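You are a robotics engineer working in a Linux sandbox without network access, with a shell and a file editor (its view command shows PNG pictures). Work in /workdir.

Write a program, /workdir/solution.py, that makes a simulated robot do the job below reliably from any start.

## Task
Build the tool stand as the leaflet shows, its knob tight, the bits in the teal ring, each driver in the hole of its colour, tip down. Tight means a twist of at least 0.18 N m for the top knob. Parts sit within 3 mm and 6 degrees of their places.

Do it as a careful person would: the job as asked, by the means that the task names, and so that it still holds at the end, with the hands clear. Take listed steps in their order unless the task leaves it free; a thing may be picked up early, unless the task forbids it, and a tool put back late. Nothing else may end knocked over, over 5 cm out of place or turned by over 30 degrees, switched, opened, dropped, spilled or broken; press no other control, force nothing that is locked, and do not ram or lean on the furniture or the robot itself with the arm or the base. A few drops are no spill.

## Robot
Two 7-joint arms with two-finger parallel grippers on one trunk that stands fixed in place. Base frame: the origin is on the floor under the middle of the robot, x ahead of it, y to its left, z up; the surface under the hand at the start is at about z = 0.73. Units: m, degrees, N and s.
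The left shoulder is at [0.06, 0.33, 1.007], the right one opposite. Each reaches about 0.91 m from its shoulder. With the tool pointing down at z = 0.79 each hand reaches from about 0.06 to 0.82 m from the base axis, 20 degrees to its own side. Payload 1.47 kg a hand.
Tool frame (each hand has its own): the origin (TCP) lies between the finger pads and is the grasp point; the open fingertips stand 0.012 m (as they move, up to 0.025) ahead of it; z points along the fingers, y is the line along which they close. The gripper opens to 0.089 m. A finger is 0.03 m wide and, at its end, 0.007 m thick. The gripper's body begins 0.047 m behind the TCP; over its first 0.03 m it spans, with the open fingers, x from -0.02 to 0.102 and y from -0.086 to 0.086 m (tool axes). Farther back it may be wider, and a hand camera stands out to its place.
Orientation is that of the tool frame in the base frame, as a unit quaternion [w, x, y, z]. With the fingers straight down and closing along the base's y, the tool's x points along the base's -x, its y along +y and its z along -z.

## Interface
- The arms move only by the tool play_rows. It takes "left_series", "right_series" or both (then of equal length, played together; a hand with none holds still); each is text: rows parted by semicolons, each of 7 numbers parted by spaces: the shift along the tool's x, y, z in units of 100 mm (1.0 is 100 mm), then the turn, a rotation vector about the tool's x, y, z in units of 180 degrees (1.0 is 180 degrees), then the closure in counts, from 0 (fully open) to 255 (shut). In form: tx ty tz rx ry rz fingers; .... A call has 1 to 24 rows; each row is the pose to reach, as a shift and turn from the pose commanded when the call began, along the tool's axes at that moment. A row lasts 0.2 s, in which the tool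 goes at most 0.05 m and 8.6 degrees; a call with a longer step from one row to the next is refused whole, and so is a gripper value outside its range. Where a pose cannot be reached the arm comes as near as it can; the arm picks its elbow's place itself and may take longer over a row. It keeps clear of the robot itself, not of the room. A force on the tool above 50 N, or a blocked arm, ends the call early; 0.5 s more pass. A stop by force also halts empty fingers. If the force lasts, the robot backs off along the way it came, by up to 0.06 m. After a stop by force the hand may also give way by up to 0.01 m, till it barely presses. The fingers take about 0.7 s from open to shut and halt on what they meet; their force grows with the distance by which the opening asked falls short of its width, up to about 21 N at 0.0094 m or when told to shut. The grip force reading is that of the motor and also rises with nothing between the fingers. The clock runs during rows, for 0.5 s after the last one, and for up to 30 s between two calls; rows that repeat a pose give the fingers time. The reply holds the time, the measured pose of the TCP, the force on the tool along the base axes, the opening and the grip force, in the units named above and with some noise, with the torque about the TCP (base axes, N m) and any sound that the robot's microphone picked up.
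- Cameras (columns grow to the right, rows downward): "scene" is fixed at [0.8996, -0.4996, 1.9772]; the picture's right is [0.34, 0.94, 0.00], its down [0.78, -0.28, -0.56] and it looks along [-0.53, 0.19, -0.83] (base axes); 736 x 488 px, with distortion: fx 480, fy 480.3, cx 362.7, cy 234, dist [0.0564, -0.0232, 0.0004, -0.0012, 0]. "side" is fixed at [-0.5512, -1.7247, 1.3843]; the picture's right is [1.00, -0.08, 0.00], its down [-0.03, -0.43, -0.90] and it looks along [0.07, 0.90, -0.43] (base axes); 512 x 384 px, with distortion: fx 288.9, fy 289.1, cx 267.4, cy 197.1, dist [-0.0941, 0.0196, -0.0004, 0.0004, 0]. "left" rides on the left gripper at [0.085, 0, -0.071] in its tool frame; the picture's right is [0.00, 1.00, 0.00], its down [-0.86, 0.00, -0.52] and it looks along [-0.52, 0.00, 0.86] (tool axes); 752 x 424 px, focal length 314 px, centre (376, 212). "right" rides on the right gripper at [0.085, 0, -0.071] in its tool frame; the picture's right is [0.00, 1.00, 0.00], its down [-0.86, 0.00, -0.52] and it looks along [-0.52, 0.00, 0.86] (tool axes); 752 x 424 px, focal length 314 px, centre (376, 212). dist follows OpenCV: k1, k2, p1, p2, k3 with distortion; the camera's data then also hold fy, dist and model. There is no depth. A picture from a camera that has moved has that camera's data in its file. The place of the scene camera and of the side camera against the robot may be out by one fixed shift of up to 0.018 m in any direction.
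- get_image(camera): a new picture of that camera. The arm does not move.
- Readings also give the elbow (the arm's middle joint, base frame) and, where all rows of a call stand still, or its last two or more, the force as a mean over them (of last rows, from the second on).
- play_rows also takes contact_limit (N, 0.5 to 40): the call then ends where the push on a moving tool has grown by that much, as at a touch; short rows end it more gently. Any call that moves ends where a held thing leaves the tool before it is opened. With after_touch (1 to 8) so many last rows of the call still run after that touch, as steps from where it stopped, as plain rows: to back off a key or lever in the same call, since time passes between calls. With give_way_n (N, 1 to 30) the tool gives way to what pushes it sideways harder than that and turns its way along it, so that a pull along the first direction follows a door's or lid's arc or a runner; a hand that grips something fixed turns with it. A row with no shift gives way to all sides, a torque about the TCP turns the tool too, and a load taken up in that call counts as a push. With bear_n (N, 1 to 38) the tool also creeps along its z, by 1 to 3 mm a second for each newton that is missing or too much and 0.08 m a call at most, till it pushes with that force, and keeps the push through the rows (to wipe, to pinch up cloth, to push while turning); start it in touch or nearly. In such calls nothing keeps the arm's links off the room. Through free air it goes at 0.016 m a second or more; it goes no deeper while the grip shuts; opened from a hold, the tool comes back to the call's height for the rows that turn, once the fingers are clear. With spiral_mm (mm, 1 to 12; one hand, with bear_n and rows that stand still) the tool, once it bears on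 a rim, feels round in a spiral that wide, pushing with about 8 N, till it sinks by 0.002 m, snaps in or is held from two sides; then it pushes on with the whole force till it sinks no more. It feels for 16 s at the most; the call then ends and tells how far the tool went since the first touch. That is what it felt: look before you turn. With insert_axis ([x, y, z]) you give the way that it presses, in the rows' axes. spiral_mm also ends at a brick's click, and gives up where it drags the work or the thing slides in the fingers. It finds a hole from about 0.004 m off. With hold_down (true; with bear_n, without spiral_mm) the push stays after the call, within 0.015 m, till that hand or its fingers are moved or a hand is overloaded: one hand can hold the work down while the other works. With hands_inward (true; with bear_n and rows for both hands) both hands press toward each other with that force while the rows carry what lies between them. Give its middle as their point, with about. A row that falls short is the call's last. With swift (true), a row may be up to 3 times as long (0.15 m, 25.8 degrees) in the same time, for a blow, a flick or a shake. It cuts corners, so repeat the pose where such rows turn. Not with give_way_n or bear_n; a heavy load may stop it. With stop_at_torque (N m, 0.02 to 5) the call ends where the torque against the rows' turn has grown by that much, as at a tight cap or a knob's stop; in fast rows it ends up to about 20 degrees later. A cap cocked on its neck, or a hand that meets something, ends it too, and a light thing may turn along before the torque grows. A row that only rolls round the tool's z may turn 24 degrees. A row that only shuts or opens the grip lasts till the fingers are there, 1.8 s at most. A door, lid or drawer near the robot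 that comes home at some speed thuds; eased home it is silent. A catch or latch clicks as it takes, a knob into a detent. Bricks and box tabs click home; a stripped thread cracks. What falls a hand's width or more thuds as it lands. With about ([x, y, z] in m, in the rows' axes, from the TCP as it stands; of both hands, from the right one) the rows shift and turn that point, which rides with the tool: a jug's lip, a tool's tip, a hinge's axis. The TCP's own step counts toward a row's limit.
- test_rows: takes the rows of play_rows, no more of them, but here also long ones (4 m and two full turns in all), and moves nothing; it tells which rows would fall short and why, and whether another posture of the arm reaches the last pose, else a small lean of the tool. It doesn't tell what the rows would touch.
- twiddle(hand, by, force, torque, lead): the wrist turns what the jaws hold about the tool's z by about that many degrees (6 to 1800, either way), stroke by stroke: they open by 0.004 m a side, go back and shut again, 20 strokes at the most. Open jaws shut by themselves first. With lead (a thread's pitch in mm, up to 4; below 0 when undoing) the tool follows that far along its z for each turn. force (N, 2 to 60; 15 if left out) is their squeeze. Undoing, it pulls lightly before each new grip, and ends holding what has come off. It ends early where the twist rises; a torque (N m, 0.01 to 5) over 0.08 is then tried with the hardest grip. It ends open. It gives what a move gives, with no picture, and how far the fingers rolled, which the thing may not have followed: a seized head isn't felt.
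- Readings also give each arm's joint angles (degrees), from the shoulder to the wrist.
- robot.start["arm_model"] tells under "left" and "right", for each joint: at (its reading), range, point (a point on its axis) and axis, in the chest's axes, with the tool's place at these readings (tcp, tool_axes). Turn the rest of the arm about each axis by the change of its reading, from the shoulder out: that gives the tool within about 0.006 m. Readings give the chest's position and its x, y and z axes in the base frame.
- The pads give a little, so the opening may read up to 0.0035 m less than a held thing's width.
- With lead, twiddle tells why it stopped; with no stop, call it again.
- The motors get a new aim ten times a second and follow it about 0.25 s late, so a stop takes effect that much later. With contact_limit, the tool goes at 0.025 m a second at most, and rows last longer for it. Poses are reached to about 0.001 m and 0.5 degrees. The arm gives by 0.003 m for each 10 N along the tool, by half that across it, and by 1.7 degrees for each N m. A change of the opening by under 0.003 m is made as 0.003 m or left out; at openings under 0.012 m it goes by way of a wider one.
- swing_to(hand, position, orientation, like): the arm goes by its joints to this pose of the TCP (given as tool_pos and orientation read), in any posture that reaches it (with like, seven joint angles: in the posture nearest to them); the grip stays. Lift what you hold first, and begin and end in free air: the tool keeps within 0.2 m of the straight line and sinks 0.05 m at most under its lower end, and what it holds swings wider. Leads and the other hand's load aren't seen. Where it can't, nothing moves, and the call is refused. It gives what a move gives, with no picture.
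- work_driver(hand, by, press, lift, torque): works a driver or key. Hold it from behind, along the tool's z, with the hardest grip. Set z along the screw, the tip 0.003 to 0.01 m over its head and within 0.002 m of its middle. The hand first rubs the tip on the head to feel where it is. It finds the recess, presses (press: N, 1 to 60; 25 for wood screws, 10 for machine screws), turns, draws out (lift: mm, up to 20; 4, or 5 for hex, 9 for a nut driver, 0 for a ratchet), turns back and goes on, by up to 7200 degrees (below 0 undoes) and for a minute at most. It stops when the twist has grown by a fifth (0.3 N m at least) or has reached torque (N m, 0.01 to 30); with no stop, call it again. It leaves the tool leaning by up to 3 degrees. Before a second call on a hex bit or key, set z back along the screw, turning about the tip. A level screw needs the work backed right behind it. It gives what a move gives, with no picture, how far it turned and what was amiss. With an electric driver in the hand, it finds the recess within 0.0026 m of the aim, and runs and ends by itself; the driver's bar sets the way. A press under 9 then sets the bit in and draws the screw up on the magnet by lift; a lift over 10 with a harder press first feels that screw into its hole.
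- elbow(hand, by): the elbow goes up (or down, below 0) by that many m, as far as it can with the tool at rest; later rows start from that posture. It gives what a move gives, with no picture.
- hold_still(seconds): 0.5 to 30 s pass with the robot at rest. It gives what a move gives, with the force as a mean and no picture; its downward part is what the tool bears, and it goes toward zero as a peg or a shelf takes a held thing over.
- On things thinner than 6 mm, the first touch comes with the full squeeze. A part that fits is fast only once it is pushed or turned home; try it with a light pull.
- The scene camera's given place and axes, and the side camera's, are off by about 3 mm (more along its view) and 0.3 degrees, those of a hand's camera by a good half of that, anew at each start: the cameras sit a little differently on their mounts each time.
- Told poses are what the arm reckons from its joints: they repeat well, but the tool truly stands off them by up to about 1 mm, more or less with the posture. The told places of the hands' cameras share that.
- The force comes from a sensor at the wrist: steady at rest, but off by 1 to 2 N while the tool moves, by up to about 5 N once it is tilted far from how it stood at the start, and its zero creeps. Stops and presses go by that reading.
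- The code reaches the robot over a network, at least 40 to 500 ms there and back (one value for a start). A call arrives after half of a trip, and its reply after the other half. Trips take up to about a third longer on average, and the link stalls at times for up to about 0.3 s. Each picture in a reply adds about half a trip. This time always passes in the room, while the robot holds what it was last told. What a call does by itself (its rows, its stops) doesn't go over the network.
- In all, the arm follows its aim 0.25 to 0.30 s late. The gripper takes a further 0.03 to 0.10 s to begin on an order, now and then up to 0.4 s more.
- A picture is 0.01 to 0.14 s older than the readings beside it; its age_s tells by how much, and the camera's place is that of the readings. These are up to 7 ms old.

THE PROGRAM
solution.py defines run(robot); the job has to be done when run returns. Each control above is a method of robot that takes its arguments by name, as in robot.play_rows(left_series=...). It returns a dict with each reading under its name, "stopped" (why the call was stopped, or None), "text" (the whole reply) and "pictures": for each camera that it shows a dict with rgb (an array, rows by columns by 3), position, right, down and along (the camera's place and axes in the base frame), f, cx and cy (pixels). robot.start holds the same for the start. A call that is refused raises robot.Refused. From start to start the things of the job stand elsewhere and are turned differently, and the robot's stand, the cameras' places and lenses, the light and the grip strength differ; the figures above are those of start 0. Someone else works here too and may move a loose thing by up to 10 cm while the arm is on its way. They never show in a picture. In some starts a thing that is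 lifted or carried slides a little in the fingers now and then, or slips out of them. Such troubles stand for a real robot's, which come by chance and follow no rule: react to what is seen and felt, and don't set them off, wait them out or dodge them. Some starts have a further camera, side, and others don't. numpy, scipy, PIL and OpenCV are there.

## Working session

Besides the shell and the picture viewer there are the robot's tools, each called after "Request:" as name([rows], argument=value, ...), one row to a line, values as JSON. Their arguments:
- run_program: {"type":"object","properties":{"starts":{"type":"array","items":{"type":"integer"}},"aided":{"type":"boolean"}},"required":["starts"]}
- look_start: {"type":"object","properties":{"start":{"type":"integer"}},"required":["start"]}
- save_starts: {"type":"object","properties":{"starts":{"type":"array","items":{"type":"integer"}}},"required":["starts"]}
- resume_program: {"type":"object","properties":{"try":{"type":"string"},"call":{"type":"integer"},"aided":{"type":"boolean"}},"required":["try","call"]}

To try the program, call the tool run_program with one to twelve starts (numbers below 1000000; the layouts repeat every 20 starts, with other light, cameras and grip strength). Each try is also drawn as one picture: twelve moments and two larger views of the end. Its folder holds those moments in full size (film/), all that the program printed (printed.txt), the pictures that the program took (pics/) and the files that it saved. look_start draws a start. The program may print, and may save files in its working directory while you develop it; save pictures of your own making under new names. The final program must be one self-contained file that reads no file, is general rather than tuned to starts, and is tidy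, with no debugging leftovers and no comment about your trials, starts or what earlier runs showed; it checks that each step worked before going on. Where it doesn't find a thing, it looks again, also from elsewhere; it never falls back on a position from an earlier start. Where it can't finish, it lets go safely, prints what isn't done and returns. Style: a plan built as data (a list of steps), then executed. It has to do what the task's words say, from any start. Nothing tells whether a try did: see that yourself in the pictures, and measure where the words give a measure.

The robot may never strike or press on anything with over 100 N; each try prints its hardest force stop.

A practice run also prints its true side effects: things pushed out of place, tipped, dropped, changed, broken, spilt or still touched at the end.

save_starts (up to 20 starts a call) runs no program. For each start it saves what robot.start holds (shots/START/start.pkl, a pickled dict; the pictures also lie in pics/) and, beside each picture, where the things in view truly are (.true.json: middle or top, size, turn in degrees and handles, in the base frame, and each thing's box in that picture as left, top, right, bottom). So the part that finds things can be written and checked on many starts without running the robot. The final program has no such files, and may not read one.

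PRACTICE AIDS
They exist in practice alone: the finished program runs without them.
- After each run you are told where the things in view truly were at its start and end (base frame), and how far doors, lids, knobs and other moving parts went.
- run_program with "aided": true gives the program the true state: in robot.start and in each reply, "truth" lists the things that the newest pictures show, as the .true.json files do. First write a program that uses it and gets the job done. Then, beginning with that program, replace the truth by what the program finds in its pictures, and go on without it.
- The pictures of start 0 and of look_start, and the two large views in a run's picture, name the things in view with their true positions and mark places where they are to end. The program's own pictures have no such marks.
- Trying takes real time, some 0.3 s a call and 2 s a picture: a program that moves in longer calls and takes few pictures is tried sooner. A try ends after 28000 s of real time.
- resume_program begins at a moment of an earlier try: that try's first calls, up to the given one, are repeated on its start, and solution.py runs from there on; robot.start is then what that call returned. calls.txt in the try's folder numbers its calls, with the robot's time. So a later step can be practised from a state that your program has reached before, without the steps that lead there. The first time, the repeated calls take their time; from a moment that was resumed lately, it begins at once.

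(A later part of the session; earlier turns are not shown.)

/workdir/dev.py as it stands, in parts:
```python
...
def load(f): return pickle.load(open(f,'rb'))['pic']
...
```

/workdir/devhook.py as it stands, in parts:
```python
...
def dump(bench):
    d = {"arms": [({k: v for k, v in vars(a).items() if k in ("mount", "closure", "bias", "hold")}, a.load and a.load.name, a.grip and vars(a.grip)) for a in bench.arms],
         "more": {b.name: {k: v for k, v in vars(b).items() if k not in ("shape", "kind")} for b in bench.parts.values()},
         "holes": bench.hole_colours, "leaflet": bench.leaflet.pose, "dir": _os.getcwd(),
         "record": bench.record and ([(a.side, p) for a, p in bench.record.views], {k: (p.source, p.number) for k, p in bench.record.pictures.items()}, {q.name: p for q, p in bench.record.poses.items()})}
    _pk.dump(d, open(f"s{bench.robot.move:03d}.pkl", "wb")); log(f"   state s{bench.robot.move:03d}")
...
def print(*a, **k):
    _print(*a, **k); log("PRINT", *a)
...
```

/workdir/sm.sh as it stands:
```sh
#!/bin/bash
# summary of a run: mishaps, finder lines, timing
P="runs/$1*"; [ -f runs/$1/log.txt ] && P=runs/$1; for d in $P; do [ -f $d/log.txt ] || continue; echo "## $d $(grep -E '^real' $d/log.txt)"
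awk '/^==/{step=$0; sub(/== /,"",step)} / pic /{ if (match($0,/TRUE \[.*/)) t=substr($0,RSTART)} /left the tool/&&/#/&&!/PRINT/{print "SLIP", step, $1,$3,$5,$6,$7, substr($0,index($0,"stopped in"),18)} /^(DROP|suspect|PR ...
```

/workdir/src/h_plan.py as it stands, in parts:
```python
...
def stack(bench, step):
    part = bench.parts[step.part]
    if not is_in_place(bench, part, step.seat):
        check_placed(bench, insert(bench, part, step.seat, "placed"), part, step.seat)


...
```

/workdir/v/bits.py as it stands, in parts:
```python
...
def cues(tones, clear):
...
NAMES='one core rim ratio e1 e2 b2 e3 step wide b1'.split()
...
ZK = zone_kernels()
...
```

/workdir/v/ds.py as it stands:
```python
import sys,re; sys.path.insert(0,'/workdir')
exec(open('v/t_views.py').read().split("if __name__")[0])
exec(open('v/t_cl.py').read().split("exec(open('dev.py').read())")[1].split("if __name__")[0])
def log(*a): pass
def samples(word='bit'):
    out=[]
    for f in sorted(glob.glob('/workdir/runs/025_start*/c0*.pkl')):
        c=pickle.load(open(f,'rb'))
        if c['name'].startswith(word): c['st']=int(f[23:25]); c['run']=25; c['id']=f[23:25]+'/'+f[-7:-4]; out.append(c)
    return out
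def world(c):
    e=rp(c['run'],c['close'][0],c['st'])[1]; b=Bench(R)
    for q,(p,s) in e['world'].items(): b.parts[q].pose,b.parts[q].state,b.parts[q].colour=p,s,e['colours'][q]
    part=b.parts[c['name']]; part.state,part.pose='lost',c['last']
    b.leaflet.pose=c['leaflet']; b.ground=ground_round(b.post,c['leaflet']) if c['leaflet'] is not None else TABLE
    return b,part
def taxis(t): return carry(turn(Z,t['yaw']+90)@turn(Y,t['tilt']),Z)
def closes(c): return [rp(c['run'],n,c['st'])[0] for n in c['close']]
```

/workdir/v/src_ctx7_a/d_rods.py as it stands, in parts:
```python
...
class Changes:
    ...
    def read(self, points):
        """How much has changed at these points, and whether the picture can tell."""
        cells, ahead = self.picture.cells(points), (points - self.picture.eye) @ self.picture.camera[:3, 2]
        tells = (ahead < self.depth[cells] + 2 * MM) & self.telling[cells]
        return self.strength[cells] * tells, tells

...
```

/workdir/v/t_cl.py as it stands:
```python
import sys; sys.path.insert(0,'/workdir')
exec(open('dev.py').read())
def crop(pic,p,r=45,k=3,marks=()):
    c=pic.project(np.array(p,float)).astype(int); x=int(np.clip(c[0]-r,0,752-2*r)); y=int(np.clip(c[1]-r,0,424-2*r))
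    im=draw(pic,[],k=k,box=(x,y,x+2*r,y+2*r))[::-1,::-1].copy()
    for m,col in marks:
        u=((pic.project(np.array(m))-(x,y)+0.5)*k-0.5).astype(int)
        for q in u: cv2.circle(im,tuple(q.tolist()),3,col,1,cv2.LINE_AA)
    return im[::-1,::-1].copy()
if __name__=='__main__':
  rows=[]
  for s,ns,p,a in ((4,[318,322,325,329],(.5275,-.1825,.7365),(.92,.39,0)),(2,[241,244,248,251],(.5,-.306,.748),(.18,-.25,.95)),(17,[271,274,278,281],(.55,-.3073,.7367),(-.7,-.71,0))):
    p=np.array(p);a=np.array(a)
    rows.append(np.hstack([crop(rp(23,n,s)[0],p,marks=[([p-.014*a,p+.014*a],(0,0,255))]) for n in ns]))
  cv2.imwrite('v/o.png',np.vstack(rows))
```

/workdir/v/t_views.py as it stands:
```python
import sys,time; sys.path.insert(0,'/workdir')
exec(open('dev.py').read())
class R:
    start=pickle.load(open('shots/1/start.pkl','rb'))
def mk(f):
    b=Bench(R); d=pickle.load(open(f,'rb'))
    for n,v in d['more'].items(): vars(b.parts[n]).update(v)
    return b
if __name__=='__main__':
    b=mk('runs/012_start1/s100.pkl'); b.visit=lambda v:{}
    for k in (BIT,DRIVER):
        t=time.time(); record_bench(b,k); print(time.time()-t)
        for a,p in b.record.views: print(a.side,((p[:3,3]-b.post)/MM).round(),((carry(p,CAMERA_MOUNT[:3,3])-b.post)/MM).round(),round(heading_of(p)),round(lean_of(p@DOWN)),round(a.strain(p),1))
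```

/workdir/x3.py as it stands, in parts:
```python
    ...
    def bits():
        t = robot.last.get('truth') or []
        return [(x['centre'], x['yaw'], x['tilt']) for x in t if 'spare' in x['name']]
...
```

Request:
run_program(starts=[11,13,14,16,7,9], aided=true)

```text
start 11: the program ran to its end; ended at 1871 s after 852 calls; force stops 0; side effects: none; picture: runs/026_start11/film.png
truly, at the start (base frame, m): well disc middle [0.293, 0.269, 0.744], turned -112.0 degrees; spacer tube middle [0.289, 0.052, 0.745], turned -2.0 degrees; colour disc middle [0.5, 0.271, 0.741], turned -107.0 degrees; bit ring middle [0.326, -0.038, 0.741], turned -20.0 degrees; precision driver middle [0.514, -0.077, 0.795], turned -90.0 degrees; precision driver middle [0.476, -0.113, 0.795], turned -90.0 degrees; precision driver middle [0.514, -0.149, 0.795], turned -90.0 degrees; precision driver middle [0.476, -0.041, 0.795], turned -90.0 degrees; precision driver middle [0.476, -0.149, 0.795], turned -90.0 degrees; precision driver middle [0.514, -0.113, 0.795], turned -90.0 degrees; precision driver middle [0.476, -0.077, 0.795], turned -90.0 degrees; precision driver middle [0.514, -0.041, 0.795], turned -90.0 degrees; spare bit middle [0.398, -0.032, 0.748], turned -90.0 degrees; spare bit middle [0.398, -0.057, 0.748], turned -90.0 degrees; spare bit middle [0.398, -0.082, 0.748], turned -90.0 degrees; spare bit middle [0.398, -0.107, 0.748], turned -90.0 degrees
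truly, at the end (base frame, m): well disc middle [0.44, 0.111, 0.762], turned -90.0 degrees; colour disc middle [0.44, 0.11, 0.817], turned -90.0 degrees; bit ring middle [0.44, 0.11, 0.839], turned -90.0 degrees; precision driver middle [0.387, 0.111, 0.813], turned -105.0 degrees; precision driver middle [0.402, 0.073, 0.813], turned -60.0 degrees; precision driver middle [0.441, 0.058, 0.813], turned -50.0 degrees; precision driver middle [0.477, 0.073, 0.813], turned -39.0 degrees; precision driver middle [0.493, 0.111, 0.813], turned -49.0 degrees; precision driver middle [0.479, 0.148, 0.813], turned -100.0 degrees; precision driver middle [0.44, 0.163, 0.813], turned -90.0 degrees; precision driver middle [0.403, 0.149, 0.813], turned 20.0 degrees; spare bit middle [0.456, 0.137, 0.846], turned -141.0 degrees; spare bit middle [0.472, 0.11, 0.846], turned 170.0 degrees; spare bit middle [0.426, 0.137, 0.846], turned -60.0 degrees; spare bit middle [0.41, 0.111, 0.846], turned -110.0 degrees; top knob middle [0.44, 0.11, 0.861], turned -64.0 degrees
put bit 3 in the teal ring: the left arm stopped on its way: stopped in row 17 (left hand): the held thing left the tool; the commanded pose is now the measured one
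put bit 3 in the teal ring: there is no room to grip the bit 3
put bit 3 in the teal ring: there is no room to grip the bit 3
put bit 3 in the teal ring: there is no room to grip the bit 3
put bit 3 in the teal ring: there is no room to grip the bit 3
put bit 3 in the teal ring: there is no room to grip the bit 3
put bit 2 in the teal ring: the right arm stopped on its way: stopped in row 13 (right hand): the held thing left the tool; the commanded pose is now the measured one
put bit 3 in the teal ring: the fingers missed the bit 3
put bit 3 in the teal ring: the fingers missed the bit 3
put bit 3 in the teal ring: the fingers missed the bit 3
put bit 3 in the teal ring: there is no room to grip the bit 3
put bit 3 in the teal ring: there is no room to grip the bit 3
put bit 3 in the teal ring: the fingers missed the bit 3
put bit 3 in the teal ring: the fingers missed the bit 3
put bit 3 in the teal ring: the fingers missed the bit 3
put bit 3 in the teal ring: the fingers missed the bit 3
put bit 3 in the teal ring: the fingers missed the bit 3
put bit 3 in the teal ring: the fingers missed the bit 3
put bit 3 in the teal ring: the fingers missed the bit 3
not done: put bit 3 in the teal ring

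start 13: the program ran to its end; ended at 1176 s after 455 calls; force stops 0; side effects: none; picture: runs/026_start13/film.png
truly, at the start (base frame, m): well disc middle [0.381, 0.133, 0.744], turned 69.0 degrees; spacer tube middle [0.349, -0.131, 0.745], turned -38.0 degrees; colour disc middle [0.577, 0.203, 0.741], turned -22.0 degrees; bit ring middle [0.392, -0.243, 0.741], turned -167.0 degrees; precision driver middle [0.614, -0.177, 0.795], turned -90.0 degrees; precision driver middle [0.576, -0.213, 0.795], turned -90.0 degrees; precision driver middle [0.614, -0.249, 0.795], turned -90.0 degrees; precision driver middle [0.576, -0.141, 0.795], turned -90.0 degrees; precision driver middle [0.576, -0.249, 0.795], turned -90.0 degrees; precision driver middle [0.614, -0.213, 0.795], turned -90.0 degrees; precision driver middle [0.576, -0.177, 0.795], turned -90.0 degrees; precision driver middle [0.614, -0.141, 0.795], turned -90.0 degrees; spare bit middle [0.498, -0.132, 0.748], turned -90.0 degrees; spare bit middle [0.498, -0.157, 0.748], turned -90.0 degrees; spare bit middle [0.498, -0.182, 0.748], turned -90.0 degrees; spare bit middle [0.498, -0.207, 0.748], turned -90.0 degrees
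truly, at the end (base frame, m): well disc middle [0.54, 0.01, 0.762], turned -90.0 degrees; spacer tube middle [0.539, 0.01, 0.791], turned -109.0 degrees; colour disc middle [0.54, 0.01, 0.817], turned -90.0 degrees; bit ring middle [0.54, 0.01, 0.839], turned -90.0 degrees; precision driver middle [0.488, 0.011, 0.813], turned -80.0 degrees; precision driver middle [0.502, -0.027, 0.813], turned -30.0 degrees; precision driver middle [0.541, -0.042, 0.813], turned -80.0 degrees; precision driver middle [0.578, -0.028, 0.813], turned -91.0 degrees; precision driver middle [0.593, 0.01, 0.813], turned -41.0 degrees; precision driver middle [0.579, 0.048, 0.813], turned -30.0 degrees; precision driver middle [0.54, 0.064, 0.813], turned -90.0 degrees; precision driver middle [0.504, 0.048, 0.813], turned -80.0 degrees; spare bit middle [0.556, 0.037, 0.846], turned -118.0 degrees; spare bit middle [0.571, 0.01, 0.846], turned 160.0 degrees; spare bit middle [0.525, 0.037, 0.846], turned -70.0 degrees; spare bit middle [0.51, 0.009, 0.846], turned -10.0 degrees
put bit 6 in the teal ring: the right arm stopped on its way: stopped in row 6 (right hand): the held thing left the tool; the commanded pose is now the measured one

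start 14: the program ran to its end; ended at 940 s after 429 calls; force stops 0; side effects: none; picture: runs/026_start14/film.png
truly, at the start (base frame, m): well disc middle [0.284, 0.221, 0.744], turned -95.0 degrees; spacer tube middle [0.327, -0.264, 0.745], turned 160.0 degrees; colour disc middle [0.481, 0.262, 0.741], turned -83.0 degrees; bit ring middle [0.303, -0.085, 0.741], turned 113.0 degrees; precision driver middle [0.514, -0.177, 0.795], turned -90.0 degrees; precision driver middle [0.476, -0.213, 0.795], turned -90.0 degrees; precision driver middle [0.514, -0.249, 0.795], turned -90.0 degrees; precision driver middle [0.476, -0.141, 0.795], turned -90.0 degrees; precision driver middle [0.476, -0.249, 0.795], turned -90.0 degrees; precision driver middle [0.514, -0.213, 0.795], turned -90.0 degrees; precision driver middle [0.476, -0.177, 0.795], turned -90.0 degrees; precision driver middle [0.514, -0.141, 0.795], turned -90.0 degrees; spare bit middle [0.398, -0.132, 0.748], turned -90.0 degrees; spare bit middle [0.398, -0.157, 0.748], turned -90.0 degrees; spare bit middle [0.398, -0.182, 0.748], turned -90.0 degrees; spare bit middle [0.398, -0.207, 0.748], turned -90.0 degrees
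truly, at the end (base frame, m): well disc middle [0.441, 0.01, 0.762], turned -90.0 degrees; spacer tube middle [0.441, 0.01, 0.791], turned 112.0 degrees; colour disc middle [0.441, 0.01, 0.817], turned -90.0 degrees; bit ring middle [0.441, 0.01, 0.839], turned -90.0 degrees; precision driver middle [0.388, 0.011, 0.813], turned -80.0 degrees; precision driver middle [0.402, -0.027, 0.813], turned -30.0 degrees; precision driver middle [0.441, -0.043, 0.813], turned -80.0 degrees; precision driver middle [0.478, -0.026, 0.813], turned -80.0 degrees; precision driver middle [0.494, 0.009, 0.813], turned -42.0 degrees; precision driver middle [0.479, 0.048, 0.813], turned -26.0 degrees; precision driver middle [0.44, 0.064, 0.813], turned -89.0 degrees; precision driver middle [0.402, 0.048, 0.813], turned -80.0 degrees; spare bit middle [0.456, 0.036, 0.846], turned -140.0 degrees; spare bit middle [0.471, 0.01, 0.846], turned 160.0 degrees; spare bit middle [0.426, 0.037, 0.846], turned -78.0 degrees; spare bit middle [0.456, -0.017, 0.846], turned 100.0 degrees
put the colour disc on the post: the fingers missed the colour disc

start 16: the program ran to its end; ended at 832 s after 399 calls; force stops 0; side effects: none; picture: runs/026_start16/film.png
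truly, at the start (base frame, m): well disc middle [0.448, 0.07, 0.744], turned 25.0 degrees; spacer tube middle [0.485, -0.253, 0.745], turned -19.0 degrees; colour disc middle [0.631, 0.115, 0.741], turned -94.0 degrees; bit ring middle [0.466, -0.093, 0.741], turned 86.0 degrees; precision driver middle [0.664, -0.277, 0.795], turned -90.0 degrees; precision driver middle [0.626, -0.313, 0.795], turned -90.0 degrees; precision driver middle [0.664, -0.349, 0.795], turned -90.0 degrees; precision driver middle [0.626, -0.241, 0.795], turned -90.0 degrees; precision driver middle [0.626, -0.349, 0.795], turned -90.0 degrees; precision driver middle [0.664, -0.313, 0.795], turned -90.0 degrees; precision driver middle [0.626, -0.277, 0.795], turned -90.0 degrees; precision driver middle [0.664, -0.241, 0.795], turned -90.0 degrees; spare bit middle [0.548, -0.233, 0.748], turned -90.0 degrees; spare bit middle [0.548, -0.258, 0.748], turned -90.0 degrees; spare bit middle [0.548, -0.283, 0.748], turned -90.0 degrees; spare bit middle [0.548, -0.308, 0.748], turned -90.0 degrees
truly, at the end (base frame, m): well disc middle [0.591, -0.089, 0.762], turned -90.0 degrees; spacer tube middle [0.59, -0.09, 0.791], turned -90.0 degrees; colour disc middle [0.591, -0.09, 0.817], turned -90.0 degrees; bit ring middle [0.59, -0.09, 0.839], turned -90.0 degrees; precision driver middle [0.538, -0.089, 0.813], turned -40.0 degrees; precision driver middle [0.553, -0.127, 0.813], turned -100.0 degrees; precision driver middle [0.591, -0.142, 0.813], turned -70.0 degrees; precision driver middle [0.627, -0.127, 0.813], turned -60.0 degrees; precision driver middle [0.643, -0.09, 0.813], turned -50.0 degrees; precision driver middle [0.628, -0.053, 0.813], turned 160.0 degrees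; precision driver middle [0.59, -0.036, 0.813], turned -90.0 degrees; precision driver middle [0.554, -0.052, 0.813], turned -79.0 degrees; spare bit middle [0.606, -0.063, 0.846], turned -140.0 degrees; spare bit middle [0.622, -0.09, 0.846], turned 159.0 degrees; spare bit middle [0.575, -0.063, 0.846], turned -69.0 degrees; spare bit middle [0.606, -0.117, 0.846], turned 100.0 degrees

start 7: the program ran to its end; ended at 2023 s after 822 calls; force stops 0; side effects: none; picture: runs/026_start7/film.png
truly, at the start (base frame, m): well disc middle [0.493, 0.115, 0.744], turned -174.0 degrees; spacer tube middle [0.497, 0.265, 0.745], turned 112.0 degrees; colour disc middle [0.679, 0.131, 0.741], turned 177.0 degrees; bit ring middle [0.456, -0.207, 0.741], turned -36.0 degrees; precision driver middle [0.664, -0.227, 0.795], turned -90.0 degrees; precision driver middle [0.626, -0.263, 0.795], turned -90.0 degrees; precision driver middle [0.664, -0.299, 0.795], turned -90.0 degrees; precision driver middle [0.626, -0.191, 0.795], turned -90.0 degrees; precision driver middle [0.626, -0.299, 0.795], turned -90.0 degrees; precision driver middle [0.664, -0.263, 0.795], turned -90.0 degrees; precision driver middle [0.626, -0.227, 0.795], turned -90.0 degrees; precision driver middle [0.664, -0.191, 0.795], turned -90.0 degrees; spare bit middle [0.548, -0.182, 0.748], turned -90.0 degrees; spare bit middle [0.548, -0.207, 0.748], turned -90.0 degrees; spare bit middle [0.548, -0.232, 0.748], turned -90.0 degrees; spare bit middle [0.548, -0.257, 0.748], turned -90.0 degrees
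truly, at the end (base frame, m): well disc middle [0.59, -0.041, 0.762], turned -89.0 degrees; spacer tube middle [0.59, -0.042, 0.791], turned 161.0 degrees; colour disc middle [0.591, -0.042, 0.817], turned -89.0 degrees; bit ring middle [0.591, -0.041, 0.839], turned -90.0 degrees; precision driver middle [0.538, -0.041, 0.813], turned -40.0 degrees; precision driver middle [0.554, -0.079, 0.813], turned -30.0 degrees; precision driver middle [0.592, -0.095, 0.813], turned -80.0 degrees; precision driver middle [0.629, -0.079, 0.813], turned -75.0 degrees; precision driver middle [0.644, -0.042, 0.813], turned -48.0 degrees; precision driver middle [0.628, -0.004, 0.813], turned -59.0 degrees; precision driver middle [0.589, 0.012, 0.813], turned -79.0 degrees; precision driver middle [0.554, -0.005, 0.813], turned -69.0 degrees; spare bit middle [0.568, -0.166, 0.732], turned 77.0 degrees; spare bit middle [0.576, -0.014, 0.846], turned -70.0 degrees; spare bit middle [0.606, -0.068, 0.846], turned -163.0 degrees; spare bit middle [0.56, -0.042, 0.846], turned -10.0 degrees
put the spacer tube on the post: the spacer tube slipped out of the fingers
put the spacer tube on the post: there is no room to grip the spacer tube
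put the spacer tube on the post: there is no room to grip the spacer tube
put the spacer tube on the post: there is no room to grip the spacer tube
put the spacer tube on the post: there is no room to grip the spacer tube
put the spacer tube on the post: there is no room to grip the spacer tube
put the spacer tube on the post: there is no room to grip the spacer tube
put the spacer tube on the post: there is no room to grip the spacer tube
put bit 6 in the teal ring: the right arm stopped on its way: stopped in row 5 (right hand): the held thing left the tool; the commanded pose is now the measured one
put bit 6 in the teal ring: there is no room to grip the bit 6
put bit 6 in the teal ring: there is no room to grip the bit 6
put bit 6 in the teal ring: the fingers missed the bit 6
put bit 6 in the teal ring: the fingers missed the bit 6
put bit 6 in the teal ring: the fingers missed the bit 6
put bit 3 in the teal ring: the bit 3 slipped out of the fingers
put bit 3 in the teal ring: there is no room to grip the bit 3
put bit 6 in the teal ring: there is no room to grip the bit 6
put bit 6 in the teal ring: there is no room to grip the bit 6
put bit 6 in the teal ring: there is no room to grip the bit 6
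put bit 6 in the teal ring: there is no room to grip the bit 6
put bit 6 in the teal ring: there is no room to grip the bit 6
put bit 6 in the teal ring: there is no room to grip the bit 6
not done: put bit 6 in the teal ring

start 9: the program ran to its end; ended at 862 s after 395 calls; force stops 0; side effects: none; picture: runs/026_start9/film.png
truly, at the start (base frame, m): well disc middle [0.313, 0.161, 0.744], turned -100.0 degrees; spacer tube middle [0.276, -0.024, 0.745], turned 145.0 degrees; colour disc middle [0.482, 0.148, 0.741], turned -172.0 degrees; bit ring middle [0.284, -0.177, 0.741], turned 151.0 degrees; precision driver middle [0.514, -0.227, 0.795], turned -90.0 degrees; precision driver middle [0.476, -0.263, 0.795], turned -90.0 degrees; precision driver middle [0.514, -0.299, 0.795], turned -90.0 degrees; precision driver middle [0.476, -0.191, 0.795], turned -90.0 degrees; precision driver middle [0.476, -0.299, 0.795], turned -90.0 degrees; precision driver middle [0.514, -0.263, 0.795], turned -90.0 degrees; precision driver middle [0.476, -0.227, 0.795], turned -90.0 degrees; precision driver middle [0.514, -0.191, 0.795], turned -90.0 degrees; spare bit middle [0.398, -0.183, 0.748], turned -90.0 degrees; spare bit middle [0.398, -0.208, 0.748], turned -90.0 degrees; spare bit middle [0.398, -0.233, 0.748], turned -90.0 degrees; spare bit middle [0.398, -0.258, 0.748], turned -90.0 degrees
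truly, at the end (base frame, m): well disc middle [0.44, -0.041, 0.762], turned -90.0 degrees; spacer tube middle [0.44, -0.041, 0.791], turned -95.0 degrees; colour disc middle [0.44, -0.041, 0.817], turned -90.0 degrees; bit ring middle [0.44, -0.041, 0.839], turned -90.0 degrees; precision driver middle [0.388, -0.04, 0.813], turned -80.0 degrees; precision driver middle [0.402, -0.078, 0.813], turned -52.0 degrees; precision driver middle [0.441, -0.094, 0.813], turned -100.0 degrees; precision driver middle [0.478, -0.077, 0.813], turned -101.0 degrees; precision driver middle [0.494, -0.042, 0.813], turned -50.0 degrees; precision driver middle [0.479, -0.003, 0.813], turned -30.0 degrees; precision driver middle [0.44, 0.013, 0.813], turned -90.0 degrees; precision driver middle [0.404, -0.003, 0.813], turned -80.0 degrees; spare bit middle [0.456, -0.015, 0.846], turned -140.0 degrees; spare bit middle [0.472, -0.041, 0.846], turned 159.0 degrees; spare bit middle [0.425, -0.014, 0.846], turned -80.0 degrees; spare bit middle [0.456, -0.068, 0.846], turned 99.0 degrees
```

```bash
cd /workdir; ./sm.sh 026_start11 | grep -v "^twist" | head -70; ./sm.sh 026_start7 | grep -v "^twist"| head -70
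```

```text
## runs/026_start11 real 1960 cpu 249
SLIP put bit 3 in the teal ring #210 play20 [0.4503, 0.0492, 0.8845] stopped in row 17 
!! the left arm slip
suspect 2.79 [458. 31. 731.] [-0.74 0.67 -0.07]
found 0.81 [459.77 27.59 732.15] [ 0.86 -0.5 0. ] TRUE [0.459, 0.029, 0.732] tilt 90
!! there is no room to grip the bit 3
found 0.51 [443.27 45.15 744. ] [0. 0. 1.] TRUE [0.459, 0.029, 0.732] tilt 90
!! there is no room to grip the bit 3
found 0.78 [438.07 56.75 744. ] [0. 0. 1.] TRUE [0.459, 0.029, 0.732] tilt 90
!! there is no room to grip the bit 3
found 1.58 [436.67 58.15 739.6 ] [-0.31 -0. -0.95] TRUE [0.459, 0.029, 0.732] tilt 90
!! there is no room to grip the bit 3
found 1.71 [425.54 49.75 744. ] [0. 0. 1.] TRUE [0.459, 0.029, 0.732] tilt 90
!! there is no room to grip the bit 3
SLIP put bit 2 in the teal ring #337 play17 [0.3976, 0.0712, 0.9242] stopped in row 13 
!! the right arm slip
suspect 2.96 [406. 23. 745.] [-0.05 -0.01 1. ]
found 0.76 [404.99 22.56 744. ] [0. 0. 1.] TRUE [0.459, 0.029, 0.732] tilt 90 TRUE [0.405, 0.023, 0.744] tilt 0 TRUE [0.459, 0.029, 0.732] tilt 90
found 0.58 [411.14 29.75 744. ] [0. 0. 1.] TRUE [0.459, 0.029, 0.732] tilt 90
!! the fingers missed the bit 3
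found 0.36 [430.74 32.55 744. ] [0. 0. 1.] TRUE [0.459, 0.029, 0.732] tilt 90
!! the fingers missed the bit 3
found 0.38 [438.74 45.75 744. ] [0. 0. 1.] TRUE [0.459, 0.029, 0.732] tilt 90
!! the fingers missed the bit 3
found 0.77 [439.14 60.55 744. ] [0. 0. 1.] TRUE [0.459, 0.029, 0.732] tilt 90
!! there is no room to grip the bit 3
found 2.65 [436.34 57.75 742.6 ] [0.21 0.2 0.96] TRUE [0.459, 0.029, 0.732] tilt 90
!! there is no room to grip the bit 3
found 1.0 [430.82 46.24 744. ] [0. 0. 1.] TRUE [0.459, 0.029, 0.732] tilt 90
!! the fingers missed the bit 3
suspect 2.58 [483. -93. 784.] [-0.38 -0.89 0.25]
found 0.47 [ 478.1 -108.47 795.99] [0. 0. 1.] TRUE [0.459, 0.029, 0.732] tilt 90
!! the fingers missed the bit 3
found 0.42 [486.5 -90.87 795.99] [0. 0. 1.] TRUE [0.459, 0.029, 0.732] tilt 90
!! the fingers missed the bit 3
found 0.37 [470.1 -74.47 795.99] [0. 0. 1.] TRUE [0.459, 0.029, 0.732] tilt 90
!! the fingers missed the bit 3
found 0.46 [489.3 -61.27 795.99] [0. 0. 1.] TRUE [0.459, 0.029, 0.732] tilt 90
!! the fingers missed the bit 3
found 0.42 [508.9 -42.87 795.99] [0. 0. 1.] TRUE [0.459, 0.029, 0.732] tilt 90
!! the fingers missed the bit 3
found 0.41 [518.5 -23.27 795.99] [0. 0. 1.] TRUE [0.459, 0.029, 0.732] tilt 90
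!! the fingers missed the bit 3
!! put bit 3 in the teal ring
INSPECT 0.72/0 0.49/13 0.68/13 0.54/6 0.55/6 0.74/0 0.66/0 0.62/0 0.72/0 0.45/0 0.88/0 0.79/0 0.88/0
## runs/026_start7 real 2317 cpu 615
SLIP put the spacer tube on the post #59 play24 [0.5901, -0.0403, 0.8606] stopped in row 20 
!! the spacer tube slipped out of the fingers
suspect 0.89 [587.34 -40.29 795.83] [-0.01 0.01 1. ]
found 0.8 [589.7 -41.54 791.68] [ 0.02 -0.01 -1. ] TRUE [0.59, -0.041, 0.791] tilt 0
!! there is no room to grip the spacer tube
suspect 0.79 [ 739.9 -355.57 751.95] [-0.14 0.12 -0.98]
found 0.33 [590.35 -38.37 828.56] [-0. 0.06 1. ] TRUE [0.59, -0.041, 0.791] tilt 0
suspect 0.72 [ 735.87 -350.98 756.28] [ 0.15 -0.16 0.98]
suspect 0.7 [ 756.64 -339.67 748.37] [ 0.53 -0.84 0.07]
found 0.54 [590.55 -38.73 821.78] [ 0.21 -0.07 -0.98] TRUE [0.59, -0.041, 0.791] tilt 0
!! there is no room to grip the spacer tube
suspect 0.78 [ 739.8 -355.84 750.66] [ 0.66 -0.75 0. ]
suspect 0.75 [ 742.9 -359.4 750.24] [-0.15 0.18 -0.97]
suspect 0.65 [ 729.04 -388.59 745.29] [ 0.9 0.44 -0.01]
found 0.38 [ 744.31 -428.12 746.71] [ 0.12 -0.03 -0.99] TRUE [0.59, -0.041, 0.791] tilt 0
suspect 0.64 [ 754.88 -337.73 747.42] [ 0.57 -0.82 0.05]
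found 0.44 [590.87 -39.33 822.44] [ 0.01 -0.01 1. ] 
suspect 0.9 [590.23 -42.08 792.24] [0. 0.01 1. ]
found 0.81 [589.53 -41.23 791.96] [ 0.03 -0.01 -1. ] TRUE [0.59, -0.041, 0.791] tilt 0
!! there is no room to grip the spacer tube
suspect 0.86 [587.49 -40.41 795.76] [-0.01 0. 1. ]
found 0.83 [589.75 -41.48 791.94] [ 0.03 -0.01 -1. ] TRUE [0.59, -0.041, 0.791] tilt 0
!! there is no room to grip the spacer tube
suspect 0.69 [ 700.49 -271.37 793.63] [ 0.77 -0.64 -0.04]
found 0.44 [ 659.09 -263.63 869.25] [ 1. 0.01 -0.05] TRUE [0.59, -0.041, 0.791] tilt 0
suspect 0.65 [ 739.72 -354.64 751.01] [ 0.7 -0.71 0.04]
suspect 0.88 [589.44 -40.78 794.52] [-0.01 0.01 1. ]
found 0.83 [589.66 -41.47 791.98] [ 0.03 -0.01 -1. ] TRUE [0.59, -0.041, 0.791] tilt 0
!! there is no room to grip the spacer tube
suspect 0.86 [587.36 -40.48 796.05] [-0.01 0. 1. ]
found 0.82 [589.73 -41.4 791.91] [ 0.03 -0.01 -1. ] TRUE [0.59, -0.041, 0.791] tilt 0
!! there is no room to grip the spacer tube
suspect 0.74 [ 740.07 -355.43 751.08] [ 0.7 -0.71 0.06]
suspect 0.68 [ 701.12 -272.14 793.4 ] [ 0.76 -0.65 -0.02]
suspect 0.72 [ 722.87 -374.94 748.36] [ 0.89 0.45 -0.03]
found 0.48 [ 681. -339.42 750.71] [ 1. -0.01 -0.05] TRUE [0.59, -0.041, 0.791] tilt 0
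suspect 0.62 [ 756. -337.85 746.41] [ 0.56 -0.83 -0.01]
suspect 0.98 [590.59 -41.99 792.36] [0.01 0.02 1. ]
found 0.84 [589.91 -41.53 791.7 ] [ 0.02 -0.01 -1. ] TRUE [0.59, -0.041, 0.791] tilt 0
!! there is no room to grip the spacer tube
suspect 0.86 [587.3 -40.64 795.93] [-0.01 0. 1. ]
found 0.8 [589.61 -41.32 792.25] [-0.03 0.01 1. ] TRUE [0.59, -0.041, 0.791] tilt 0
SLIP put bit 6 in the teal ring #325 play13 [0.5618, -0.1226, 0.854] stopped in row 5 (
!! the right arm slip
suspect 2.75 [ 568. -164. 731.] [ 0.97 -0.24 -0.08]
found 0.99 [ 569.54 -167.54 732.45] [ 0.94 -0.34 -0.08] TRUE [0.568, -0.166, 0.732] tilt 90
!! there is no room to grip the bit 6
found 0.6 [ 554.13 -185.84 743.69] [0. 0. 1.] TRUE [0.568, -0.166, 0.732] tilt 90
!! there is no room to grip the bit 6
found 0.87 [ 541.12 -181.83 744.23] [0.29 0.04 0.96] TRUE [0.568, -0.166, 0.732] tilt 90
!! the fingers missed the bit 6
found 0.45 [ 537.49 -201.09 755.69] [0. 0. 1.] TRUE [0.568, -0.166, 0.732] tilt 90
!! the fingers missed the bit 6
found 0.4 [ 535.89 -205.49 755.69] [0. 0. 1.] TRUE [0.568, -0.166, 0.732] tilt 90
!! the fingers missed the bit 6
!! the bit 3 slipped out of the fingers
SLIP put bit 3 in the teal ring #481 play5 [0.5425, -0.2472, 0.794] stopped in row 1 (
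found 0.86 [ 540.41 -258.62 744.13] [0.27 0.16 0.95] TRUE [0.568, -0.166, 0.732] tilt 90 TRUE [0.547, -0.256, 0.748] tilt 12 TRUE [0.568, -0.166, 0.73
!! there is no room to grip the bit 3
found 0.56 [ 547.11 -255.83 749.85] [-0.1 0.21 0.97] TRUE [0.568, -0.166, 0.732] tilt 90 TRUE [0.547, -0.256, 0.748] tilt 12 TRUE [0.568, -0.166, 0.73
suspect 2.47 [545. -25. 813.] [-0.33 -0.94 0.12]
found 0.81 [558.54 -5.5 826.38] [0. 0. 1.] TRUE [0.568, -0.166, 0.732] tilt 90
!! there is no room to grip the bit 6
found 1.68 [552.94 -1.3 831.98] [0.31 0. 0.95] 
!! there is no room to grip the bit 6
found 0.82 [549.68 -6.1 744. ] [0. 0. 1.] TRUE [0.568, -0.166, 0.732] tilt 90
!! there is no room to grip the bit 6
found 1.26 [548.28 -8.9 742.4 ] [-0.21 -0.2 -0.96] TRUE [0.568, -0.166, 0.732] tilt 90
!! there is no room to grip the bit 6
```

```bash
cd /workdir && cat > v/tr2.py <<'E'
exec(open('/workdir/v/ds.py').read()); exec(open('/workdir/v/bits.py').read())
from scipy.optimize import minimize
D=pickle.load(open('v/patches.pkl','rb'))
NC=len(NAMES)
def tensor(p):
    C=cues(np.float32(p[0]),np.float32(p[1]))
    return np.stack([cv2.filter2D(C,-1,k[:,None],borderType=cv2.BORDER_CONSTANT) for k in ZK],2).reshape(*C.shape[:2],-1)*np.float32(np.sqrt(p[3]))
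rng=np.random.default_rng(0)
W0=np.zeros((8,NC)); n=NAMES.index
W0[2:4,n('e2')]=2; W0[5,n('e1')]=2; W0[2:4,n('core')]=1;W0[2:4,n('rim')]=1; W0[5,n('core')]=1; W0[5,n('rim')]=-1;W0[[0,7],n('core')]=-1; W0[2:6,n('e3')]=-1; W0[[1,4],n('step')]=1
def mine(W,first):
    POS,NEG=[],[]
    for id_,k,tilt,P in D:
        pos,neg=[],[]
        for j,p in enumerate(P):
            T=tensor(p); S=T@W.ravel(); I,J=np.indices(S.shape); da,dc=np.abs(I-p[2][0])*.7,np.abs(J-p[2][1])*.36
            ok=(I>=27)&(I<S.shape[0]-27)&(J>=13)&(J<S.shape[1]-13)
            if j<2:
                m=(da<1.8)&(dc<1.3); pos.append(T[m]); ok&=(da>6)|(dc>3)
            idx=np.flatnonzero(ok)
            if not len(idx): continue
            peak=(S==cv2.dilate(S,np.ones((5,5)))).ravel()[idx]
            top=idx[peak][np.argsort(-S.ravel()[idx[peak]])[:12]]
            neg.append(T.reshape(-1,8*NC)[np.r_[top,rng.choice(idx,8)]])
        POS.append(pos); NEG.append(np.concatenate(neg))
    return POS,NEG
ids=[d[0] for d in D]; U=sorted(set(ids)); ids=np.array(ids)
def directions(POS,W):
    out={}
    for u in U:
        s=[sum((POS[i][j]@W.ravel()).max() for i in np.flatnonzero(ids==u)) for j in (0,1)]
        t=D[np.flatnonzero(ids==u)[0]][2]
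        out[u]=(0 if t<20 else int(s[1]>s[0]), s[0]-s[1])
    return out
def train(POS,NEG,W,use,dirs,lam=0.15,mask=None):
    use=[i for i in use]
    for it in range(3):
        Xp=np.array([POS[i][dirs[ids[i]][0]][(POS[i][dirs[ids[i]][0]]@W.ravel()).argmax()] for i in use],float)
        Xf=np.array([POS[i][1-dirs[ids[i]][0]][(POS[i][1-dirs[ids[i]][0]]@W.ravel()).argmax()] for i in use],float)
        Xn=np.concatenate([NEG[i] for i in use]).astype(float); wn=8*len(Xp)/len(Xn)
        M=np.ones(8*NC) if mask is None else mask.ravel()
        def f(w):
            w=w*M; a,b,c=Xp@w,Xn@w,(Xp-Xf)@w; sg=lambda x:1/(1+np.exp(-x))
            L=np.logaddexp(0,-a).sum()+wn*np.logaddexp(0,b).sum()+.5*np.logaddexp(0,-c).sum()+lam*w@w
            return L,(-sg(-a)@Xp+wn*sg(b)@Xn-.5*sg(-c)@(Xp-Xf)+2*lam*w)*M
        W=(minimize(f,W.ravel()*M,jac=True,method='L-BFGS-B').x*M).reshape(8,NC)
    return W
if __name__=='__main__':
    W=W0; NEG=None
    for r in range(3):
        POS,N=mine(W,r==0); NEG=N if NEG is None else [np.r_[a,b] for a,b in zip(NEG,N)]
        dirs=directions(POS,W); W=train(POS,NEG,W,range(len(D)),dirs)
        print(r,sum(v[0] for v in dirs.values()),flush=True)
    pickle.dump((POS,NEG,W),open('v/mined.pkl','wb'))
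    print(NAMES); print(W.round(1))
    st=np.array([int(u[:2]) for u in ids]); ps,ns,fl=np.zeros((3,len(D)))
    for f in range(4):
        Wf=train(POS,NEG,W0,np.flatnonzero(st%4!=f),dirs)
        for i in np.flatnonzero(st%4==f):
            d=dirs[ids[i]][0]; ps[i]=(POS[i][d]@Wf.ravel()).max(); ns[i]=(NEG[i]@Wf.ravel()).max(); fl[i]=(POS[i][1-d]@Wf.ravel()).max()
    print('view top1',np.mean(ps>ns))
    print(' | '.join(f"{u} t{D[np.flatnonzero(ids==u)[0]][2]} {ps[ids==u].sum():.0f}/{ns[ids==u].sum():.0f}/{fl[ids==u].sum():.0f}" for u in U))
E
time python3 v/tr2.py
```

```text
0 15
1 15
2 13
['one', 'core', 'rim', 'ratio', 'e1', 'e2', 'b2', 'e3', 'step', 'wide', 'b1']
[[-1.8 -1.1 -0.9 -0.6 -1.7 -1.2  0.6 -0.3  1.9  0.7 -0.5]
 [-2.1  1.1  0.5 -1.3 -0.1  0.4  2.  -1.   2.3 -1.1 -0.2]
 [-0.3 -0.1 -0.6  0.4  1.   1.4  2.7 -1.2 -3.6 -1.1  0.7]
 [-2.2  1.5 -0.4  0.1  0.4  1.9  3.6 -0.5 -3.6 -0.6  0.6]
 [-1.8 -0.5 -0.1  0.6  1.   2.   0.8 -2.2  1.4  0.4 -0.2]
 [-2.2  2.8 -1.4  0.8  3.1 -0.4 -1.2 -2.1 -1.8 -1.3  4. ]
 [-1.7  2.4 -1.4  1.1 -0.5 -1.2  0.7 -1.4  2.6 -1.2  0.7]
 [ 0.2 -0.8 -0.7  0.6 -1.9 -1.   1.2 -0.4 -0.3  0.4  0.1]]
view top1 0.7154150197628458
27/168 t90 9/6/2 | 27/220 t0 20/5/-3 | 27/278 t90 16/0/4 | 27/390 t90 9/15/4 | 27/449 t90 19/13/14 | 28/236 t0 5/2/-7 | 28/289 t29 -8/-2/-14 | 28/345 t90 -1/1/-5 | 28/401 t0 2/-2/-5 | 28/455 t90 18/7/16 | 28/515 t90 8/0/1 | 29/161 t10 1/4/-10 | 29/221 t90 -1/3/-0 | 29/279 t90 17/7/4 | 29/339 t90 20/7/8 | 30/202 t0 12/5/-5 | 30/265 t90 17/4/7 | 30/329 t90 16/6/6 | 30/391 t90 10/2/1 | 30/456 t90 17/5/3 | 30/519 t90 29/8/16 | 32/164 t0 12/2/-9 | 32/222 t0 14/1/1 | 32/280 t90 10/1/4 | 32/340 t0 6/8/1 | 32/399 t0 13/7/-2 | 34/275 t0 16/1/5 | 34/338 t90 -5/3/-5 | 34/399 t0 19/7/1 | 34/463 t0 15/6/-1 | 34/591 t90 21/8/6 | 35/163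 t90 2/16/1 | 35/220 t0 30/9/8 | 35/282 t0 19/5/2 | 35/340 t68 14/8/3 | 35/398 t110 13/11/3 | 35/458 t15 -12/6/-13 | 36/205 t90 6/2/-6 | 36/260 t90 2/-2/4 | 36/317 t0 17/1/-6 | 36/370 t0 3/7/-1 | 36/425 t76 -34/5/-30 | 36/482 t90 12/14/2 | 38/169 t0 14/5/-7 | 38/231 t90 14/5/-2 | 38/294 t0 16/3/-2 | 38/360 t0 25/6/5 | 38/422 t0 14/7/-1 | 39/191 t90 17/2/8 | 39/248 t0 21/7/11 | 39/306 t0 19/4/0 | 39/361 t0 14/8/-6 | 39/420 t90 11/3/5 | 39/477 t90 33/14/11
real	2m26.514s
user	2m57.177s
sys	0m9.959s
```

```bash
cd /workdir && cat v/collect.py | head -50; python3 - <<'E'
exec(open('/workdir/v/ds.py').read())
c=samples()[0]; print({k:(type(v).__name__) for k,v in c.items()}); print(c.get('now'),c.get('rec'))
E
grep -n "CHANGES\|CLOSER" runs/026_start{11,7,13}/log.txt | cut -c1-210 | awk 'NR<=40' | grep -n "" | sed -n '1,2p;7,8p' ; grep -h -A1 "CHANGES" runs/026_start{7,13}/log.txt | cut -c1-200 | head
```

```text
DROPS=("bit","driver"); SPAN=(-0.12,0.95)
import time as _t
SEED=int(_t.time()*1000)%100000
# fault injection: each listed part is let fall once on its first carry
_rng=np.random.default_rng(globals().get('SEED',1)); _done=set(); _fly=Bench.fly
def _fly2(s, arm, end, opening=None):
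    p=arm.load
    if p is None or p.name in _done or not any(p.name.startswith(w) for w in DROPS) or _rng.uniform()>globals().get('RATE',1):
        if p is not None: _done.add(p.name)
        return _fly(s, arm, end, opening)
    _done.add(p.name)
    poses=s.way_to(arm,end); k=max(0,min(21,int(len(poses)*_rng.uniform(*globals().get('SPAN',(0.1,0.8))))))
    rows=arm.rows(poses[:k+2]); key=list(rows)[0]; c=int(255*(1-(arm.grip.width+14)/88.8))
    rr=[r if i<k else r.rsplit(' ',1)[0]+f' {c}' for i,r in enumerate(rows[key].split(';'))]
    arm.read(s.robot.play_rows(**{key:';'.join(rr)})); arm.open_to(0)
    log("DROP",p.name,((poses[k]@arm.hold)[:3,3]-s.post)/MM)
    raise Mishap("dropped on purpose")
Bench.fly=_fly2
def _unknown(bench, part, ns):
    known=[b.middle for b in bench.bodies(part)]
    for n in ns:
        for t in _pk.load(open(f"p{n:03d}.pkl","rb"))["truth"] or []:
            if ("spare" if part.kind is BIT else "driver") in t["name"] and min(np.linalg.norm(k-t["centre"]) for k in known)>0.005: return t
def collect(bench, step):
    part=bench.parts[step.part]
    try:
        insert(bench, part, step.seat, "placed"); return
    except Mishap: recover(bench)
    if part.state!="lost": return
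    n0=bench.robot.n; views=changes_for(bench,part); last=part.pose
    t=_unknown(bench,part,[v.picture.number for v in views]); relief=Relief(bench.bodies())
    merit,middle,axis=search_rod(part.kind,views,lambda p:relief.under(p,2*MM),lambda p:np.all(np.abs(p[...,:2]-bench.post[:2]+(0.08,0))<(0.28,0.5),-1))
    st=np.mean(part.kind.stout)
    guess=pose_along(middle,axis,st) if middle is not None else bench.rack.pose@part.slot
    if t and np.linalg.norm(carry(guess,(0,0,st*MM))-t["centre"])>0.02:
        guess=pose_along(np.array(t["centre"]),carry(turn(Z,t["yaw"]+90)@turn(Y,t["tilt"]),Z),part.kind.height/2)
    if not t and merit<0.8: guess=bench.rack.pose@part.slot
    pics=bench.close_ups(part,guess,5)
    t=t or _unknown(bench,part,[p.number for p in pics])
    _pk.dump({"name":part.name,"last":last,"tour":{k:v.picture.number for k,v in zip(sorted(bench.record.pictures,key=lambda k:bench.record.pictures[k].number),views)},
              "record":{k:p.number for k,p in bench.record.pictures.items()},"poses":{q.name:p for q,p in bench.record.poses.items()},
              "suspect":(merit,middle,axis),"guess":guess,"close":[p.number for p in pics],"truth":t,"leaflet":bench.leaflet.pose},open(f"c{n0:04d}.pkl","wb"))
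    log("SAMPLE",part.name,round(merit,2),None if middle is None else middle/MM,t and (t["centre"],t["tilt"],t["yaw"]))
    if t and np.linalg.norm(carry(guess,(0,0,part.kind.height/2*MM))-t["centre"])<0.02: guess=shift(*t["centre"]-carry(guess,(0,0,part.kind.height/2*MM)))@guess
    part.pose,part.state=guess,"loose"
_k=[s.action for s in PLAN].index(fit_bit)
PLAN[:]=PLAN[:_k]+[Step(s.text,collect,s.part,s.seat,True) for s in PLAN if s.action is fit_bit]+[Step("note",note_bench,DRIVER)]+\
  [Step(f"driver {d}",collect,f"driver {d}",Seat("colour disc",(*DRIVER_HOLES[h],DRIVER_SEAT),60),True) for d,h in zip(_rng.permutation(8)[:2]+1,_rng.permutation(8))]
TRIES,ROUNDS=3,1
{'name': 'str', 'last': 'ndarray', 'tour': 'dict', 'record': 'dict', 'poses': 'dict', 'suspect': 'tuple', 'guess': 'ndarray', 'close': 'list', 'truth': 'dict', 'leaflet': 'ndarray', 'st': 'int', 'run': 'int', 'id': 'str'}
None None
1:runs/026_start11/log.txt:329:CHANGES bit 3 {0: 214, 1: 217, 6: 220, 2: 223, 4: 226, 3: 229, 5: 235, 7: 240} {0: 134, 1: 137, 6: 140, 2: 143, 4: 146, 3: 149, 5: 155, 7: 159}
2:runs/026_start11/log.txt:344:CLOSER bit 3 [244, 249, 254, 257] [0.4581, 0.0308, 0.7312] [-0.739, 0.67, -0.07]
7:runs/026_start11/log.txt:478:CHANGES bit 2 {5: 341, 7: 345, 0: 350, 1: 354, 6: 358, 2: 361, 4: 364, 3: 367} {0: 134, 1: 137, 6: 140, 2: 143, 4: 146, 3: 149, 5: 155, 7: 159}
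8:runs/026_start11/log.txt:491:CLOSER bit 2 [371, 374, 379, 382] [0.4058, 0.0234, 0.7452] [-0.047, -0.009, 0.999]
CHANGES bit 6 {0: 329, 5: 332, 2: 335, 7: 338, 4: 341, 6: 344, 1: 347, 3: 354} {0: 289, 5: 292, 2: 295, 7: 298, 4: 301, 6: 304, 1: 307, 3: 314}
suspect 2.75 [ 568. -164.  731.] [ 0.97 -0.24 -0.08]
--
CHANGES bit 6 {0: 705, 5: 708, 2: 711, 7: 714, 4: 717, 1: 720, 6: 723, 3: 730} {0: 555, 5: 558, 2: 561, 7: 564, 4: 567, 1: 570, 6: 573, 3: 580}
suspect 2.47 [545. -25. 813.] [-0.33 -0.94  0.12]
--
CHANGES bit 6 {0: 175, 5: 178, 2: 181, 7: 184, 4: 187, 6: 190, 1: 193, 3: 200} {0: 135, 5: 138, 2: 141, 7: 144, 4: 147, 6: 150, 1: 153, 3: 160}
suspect 3.42 [513. -96. 743.] [-0.08  0.05  1.  ]
```

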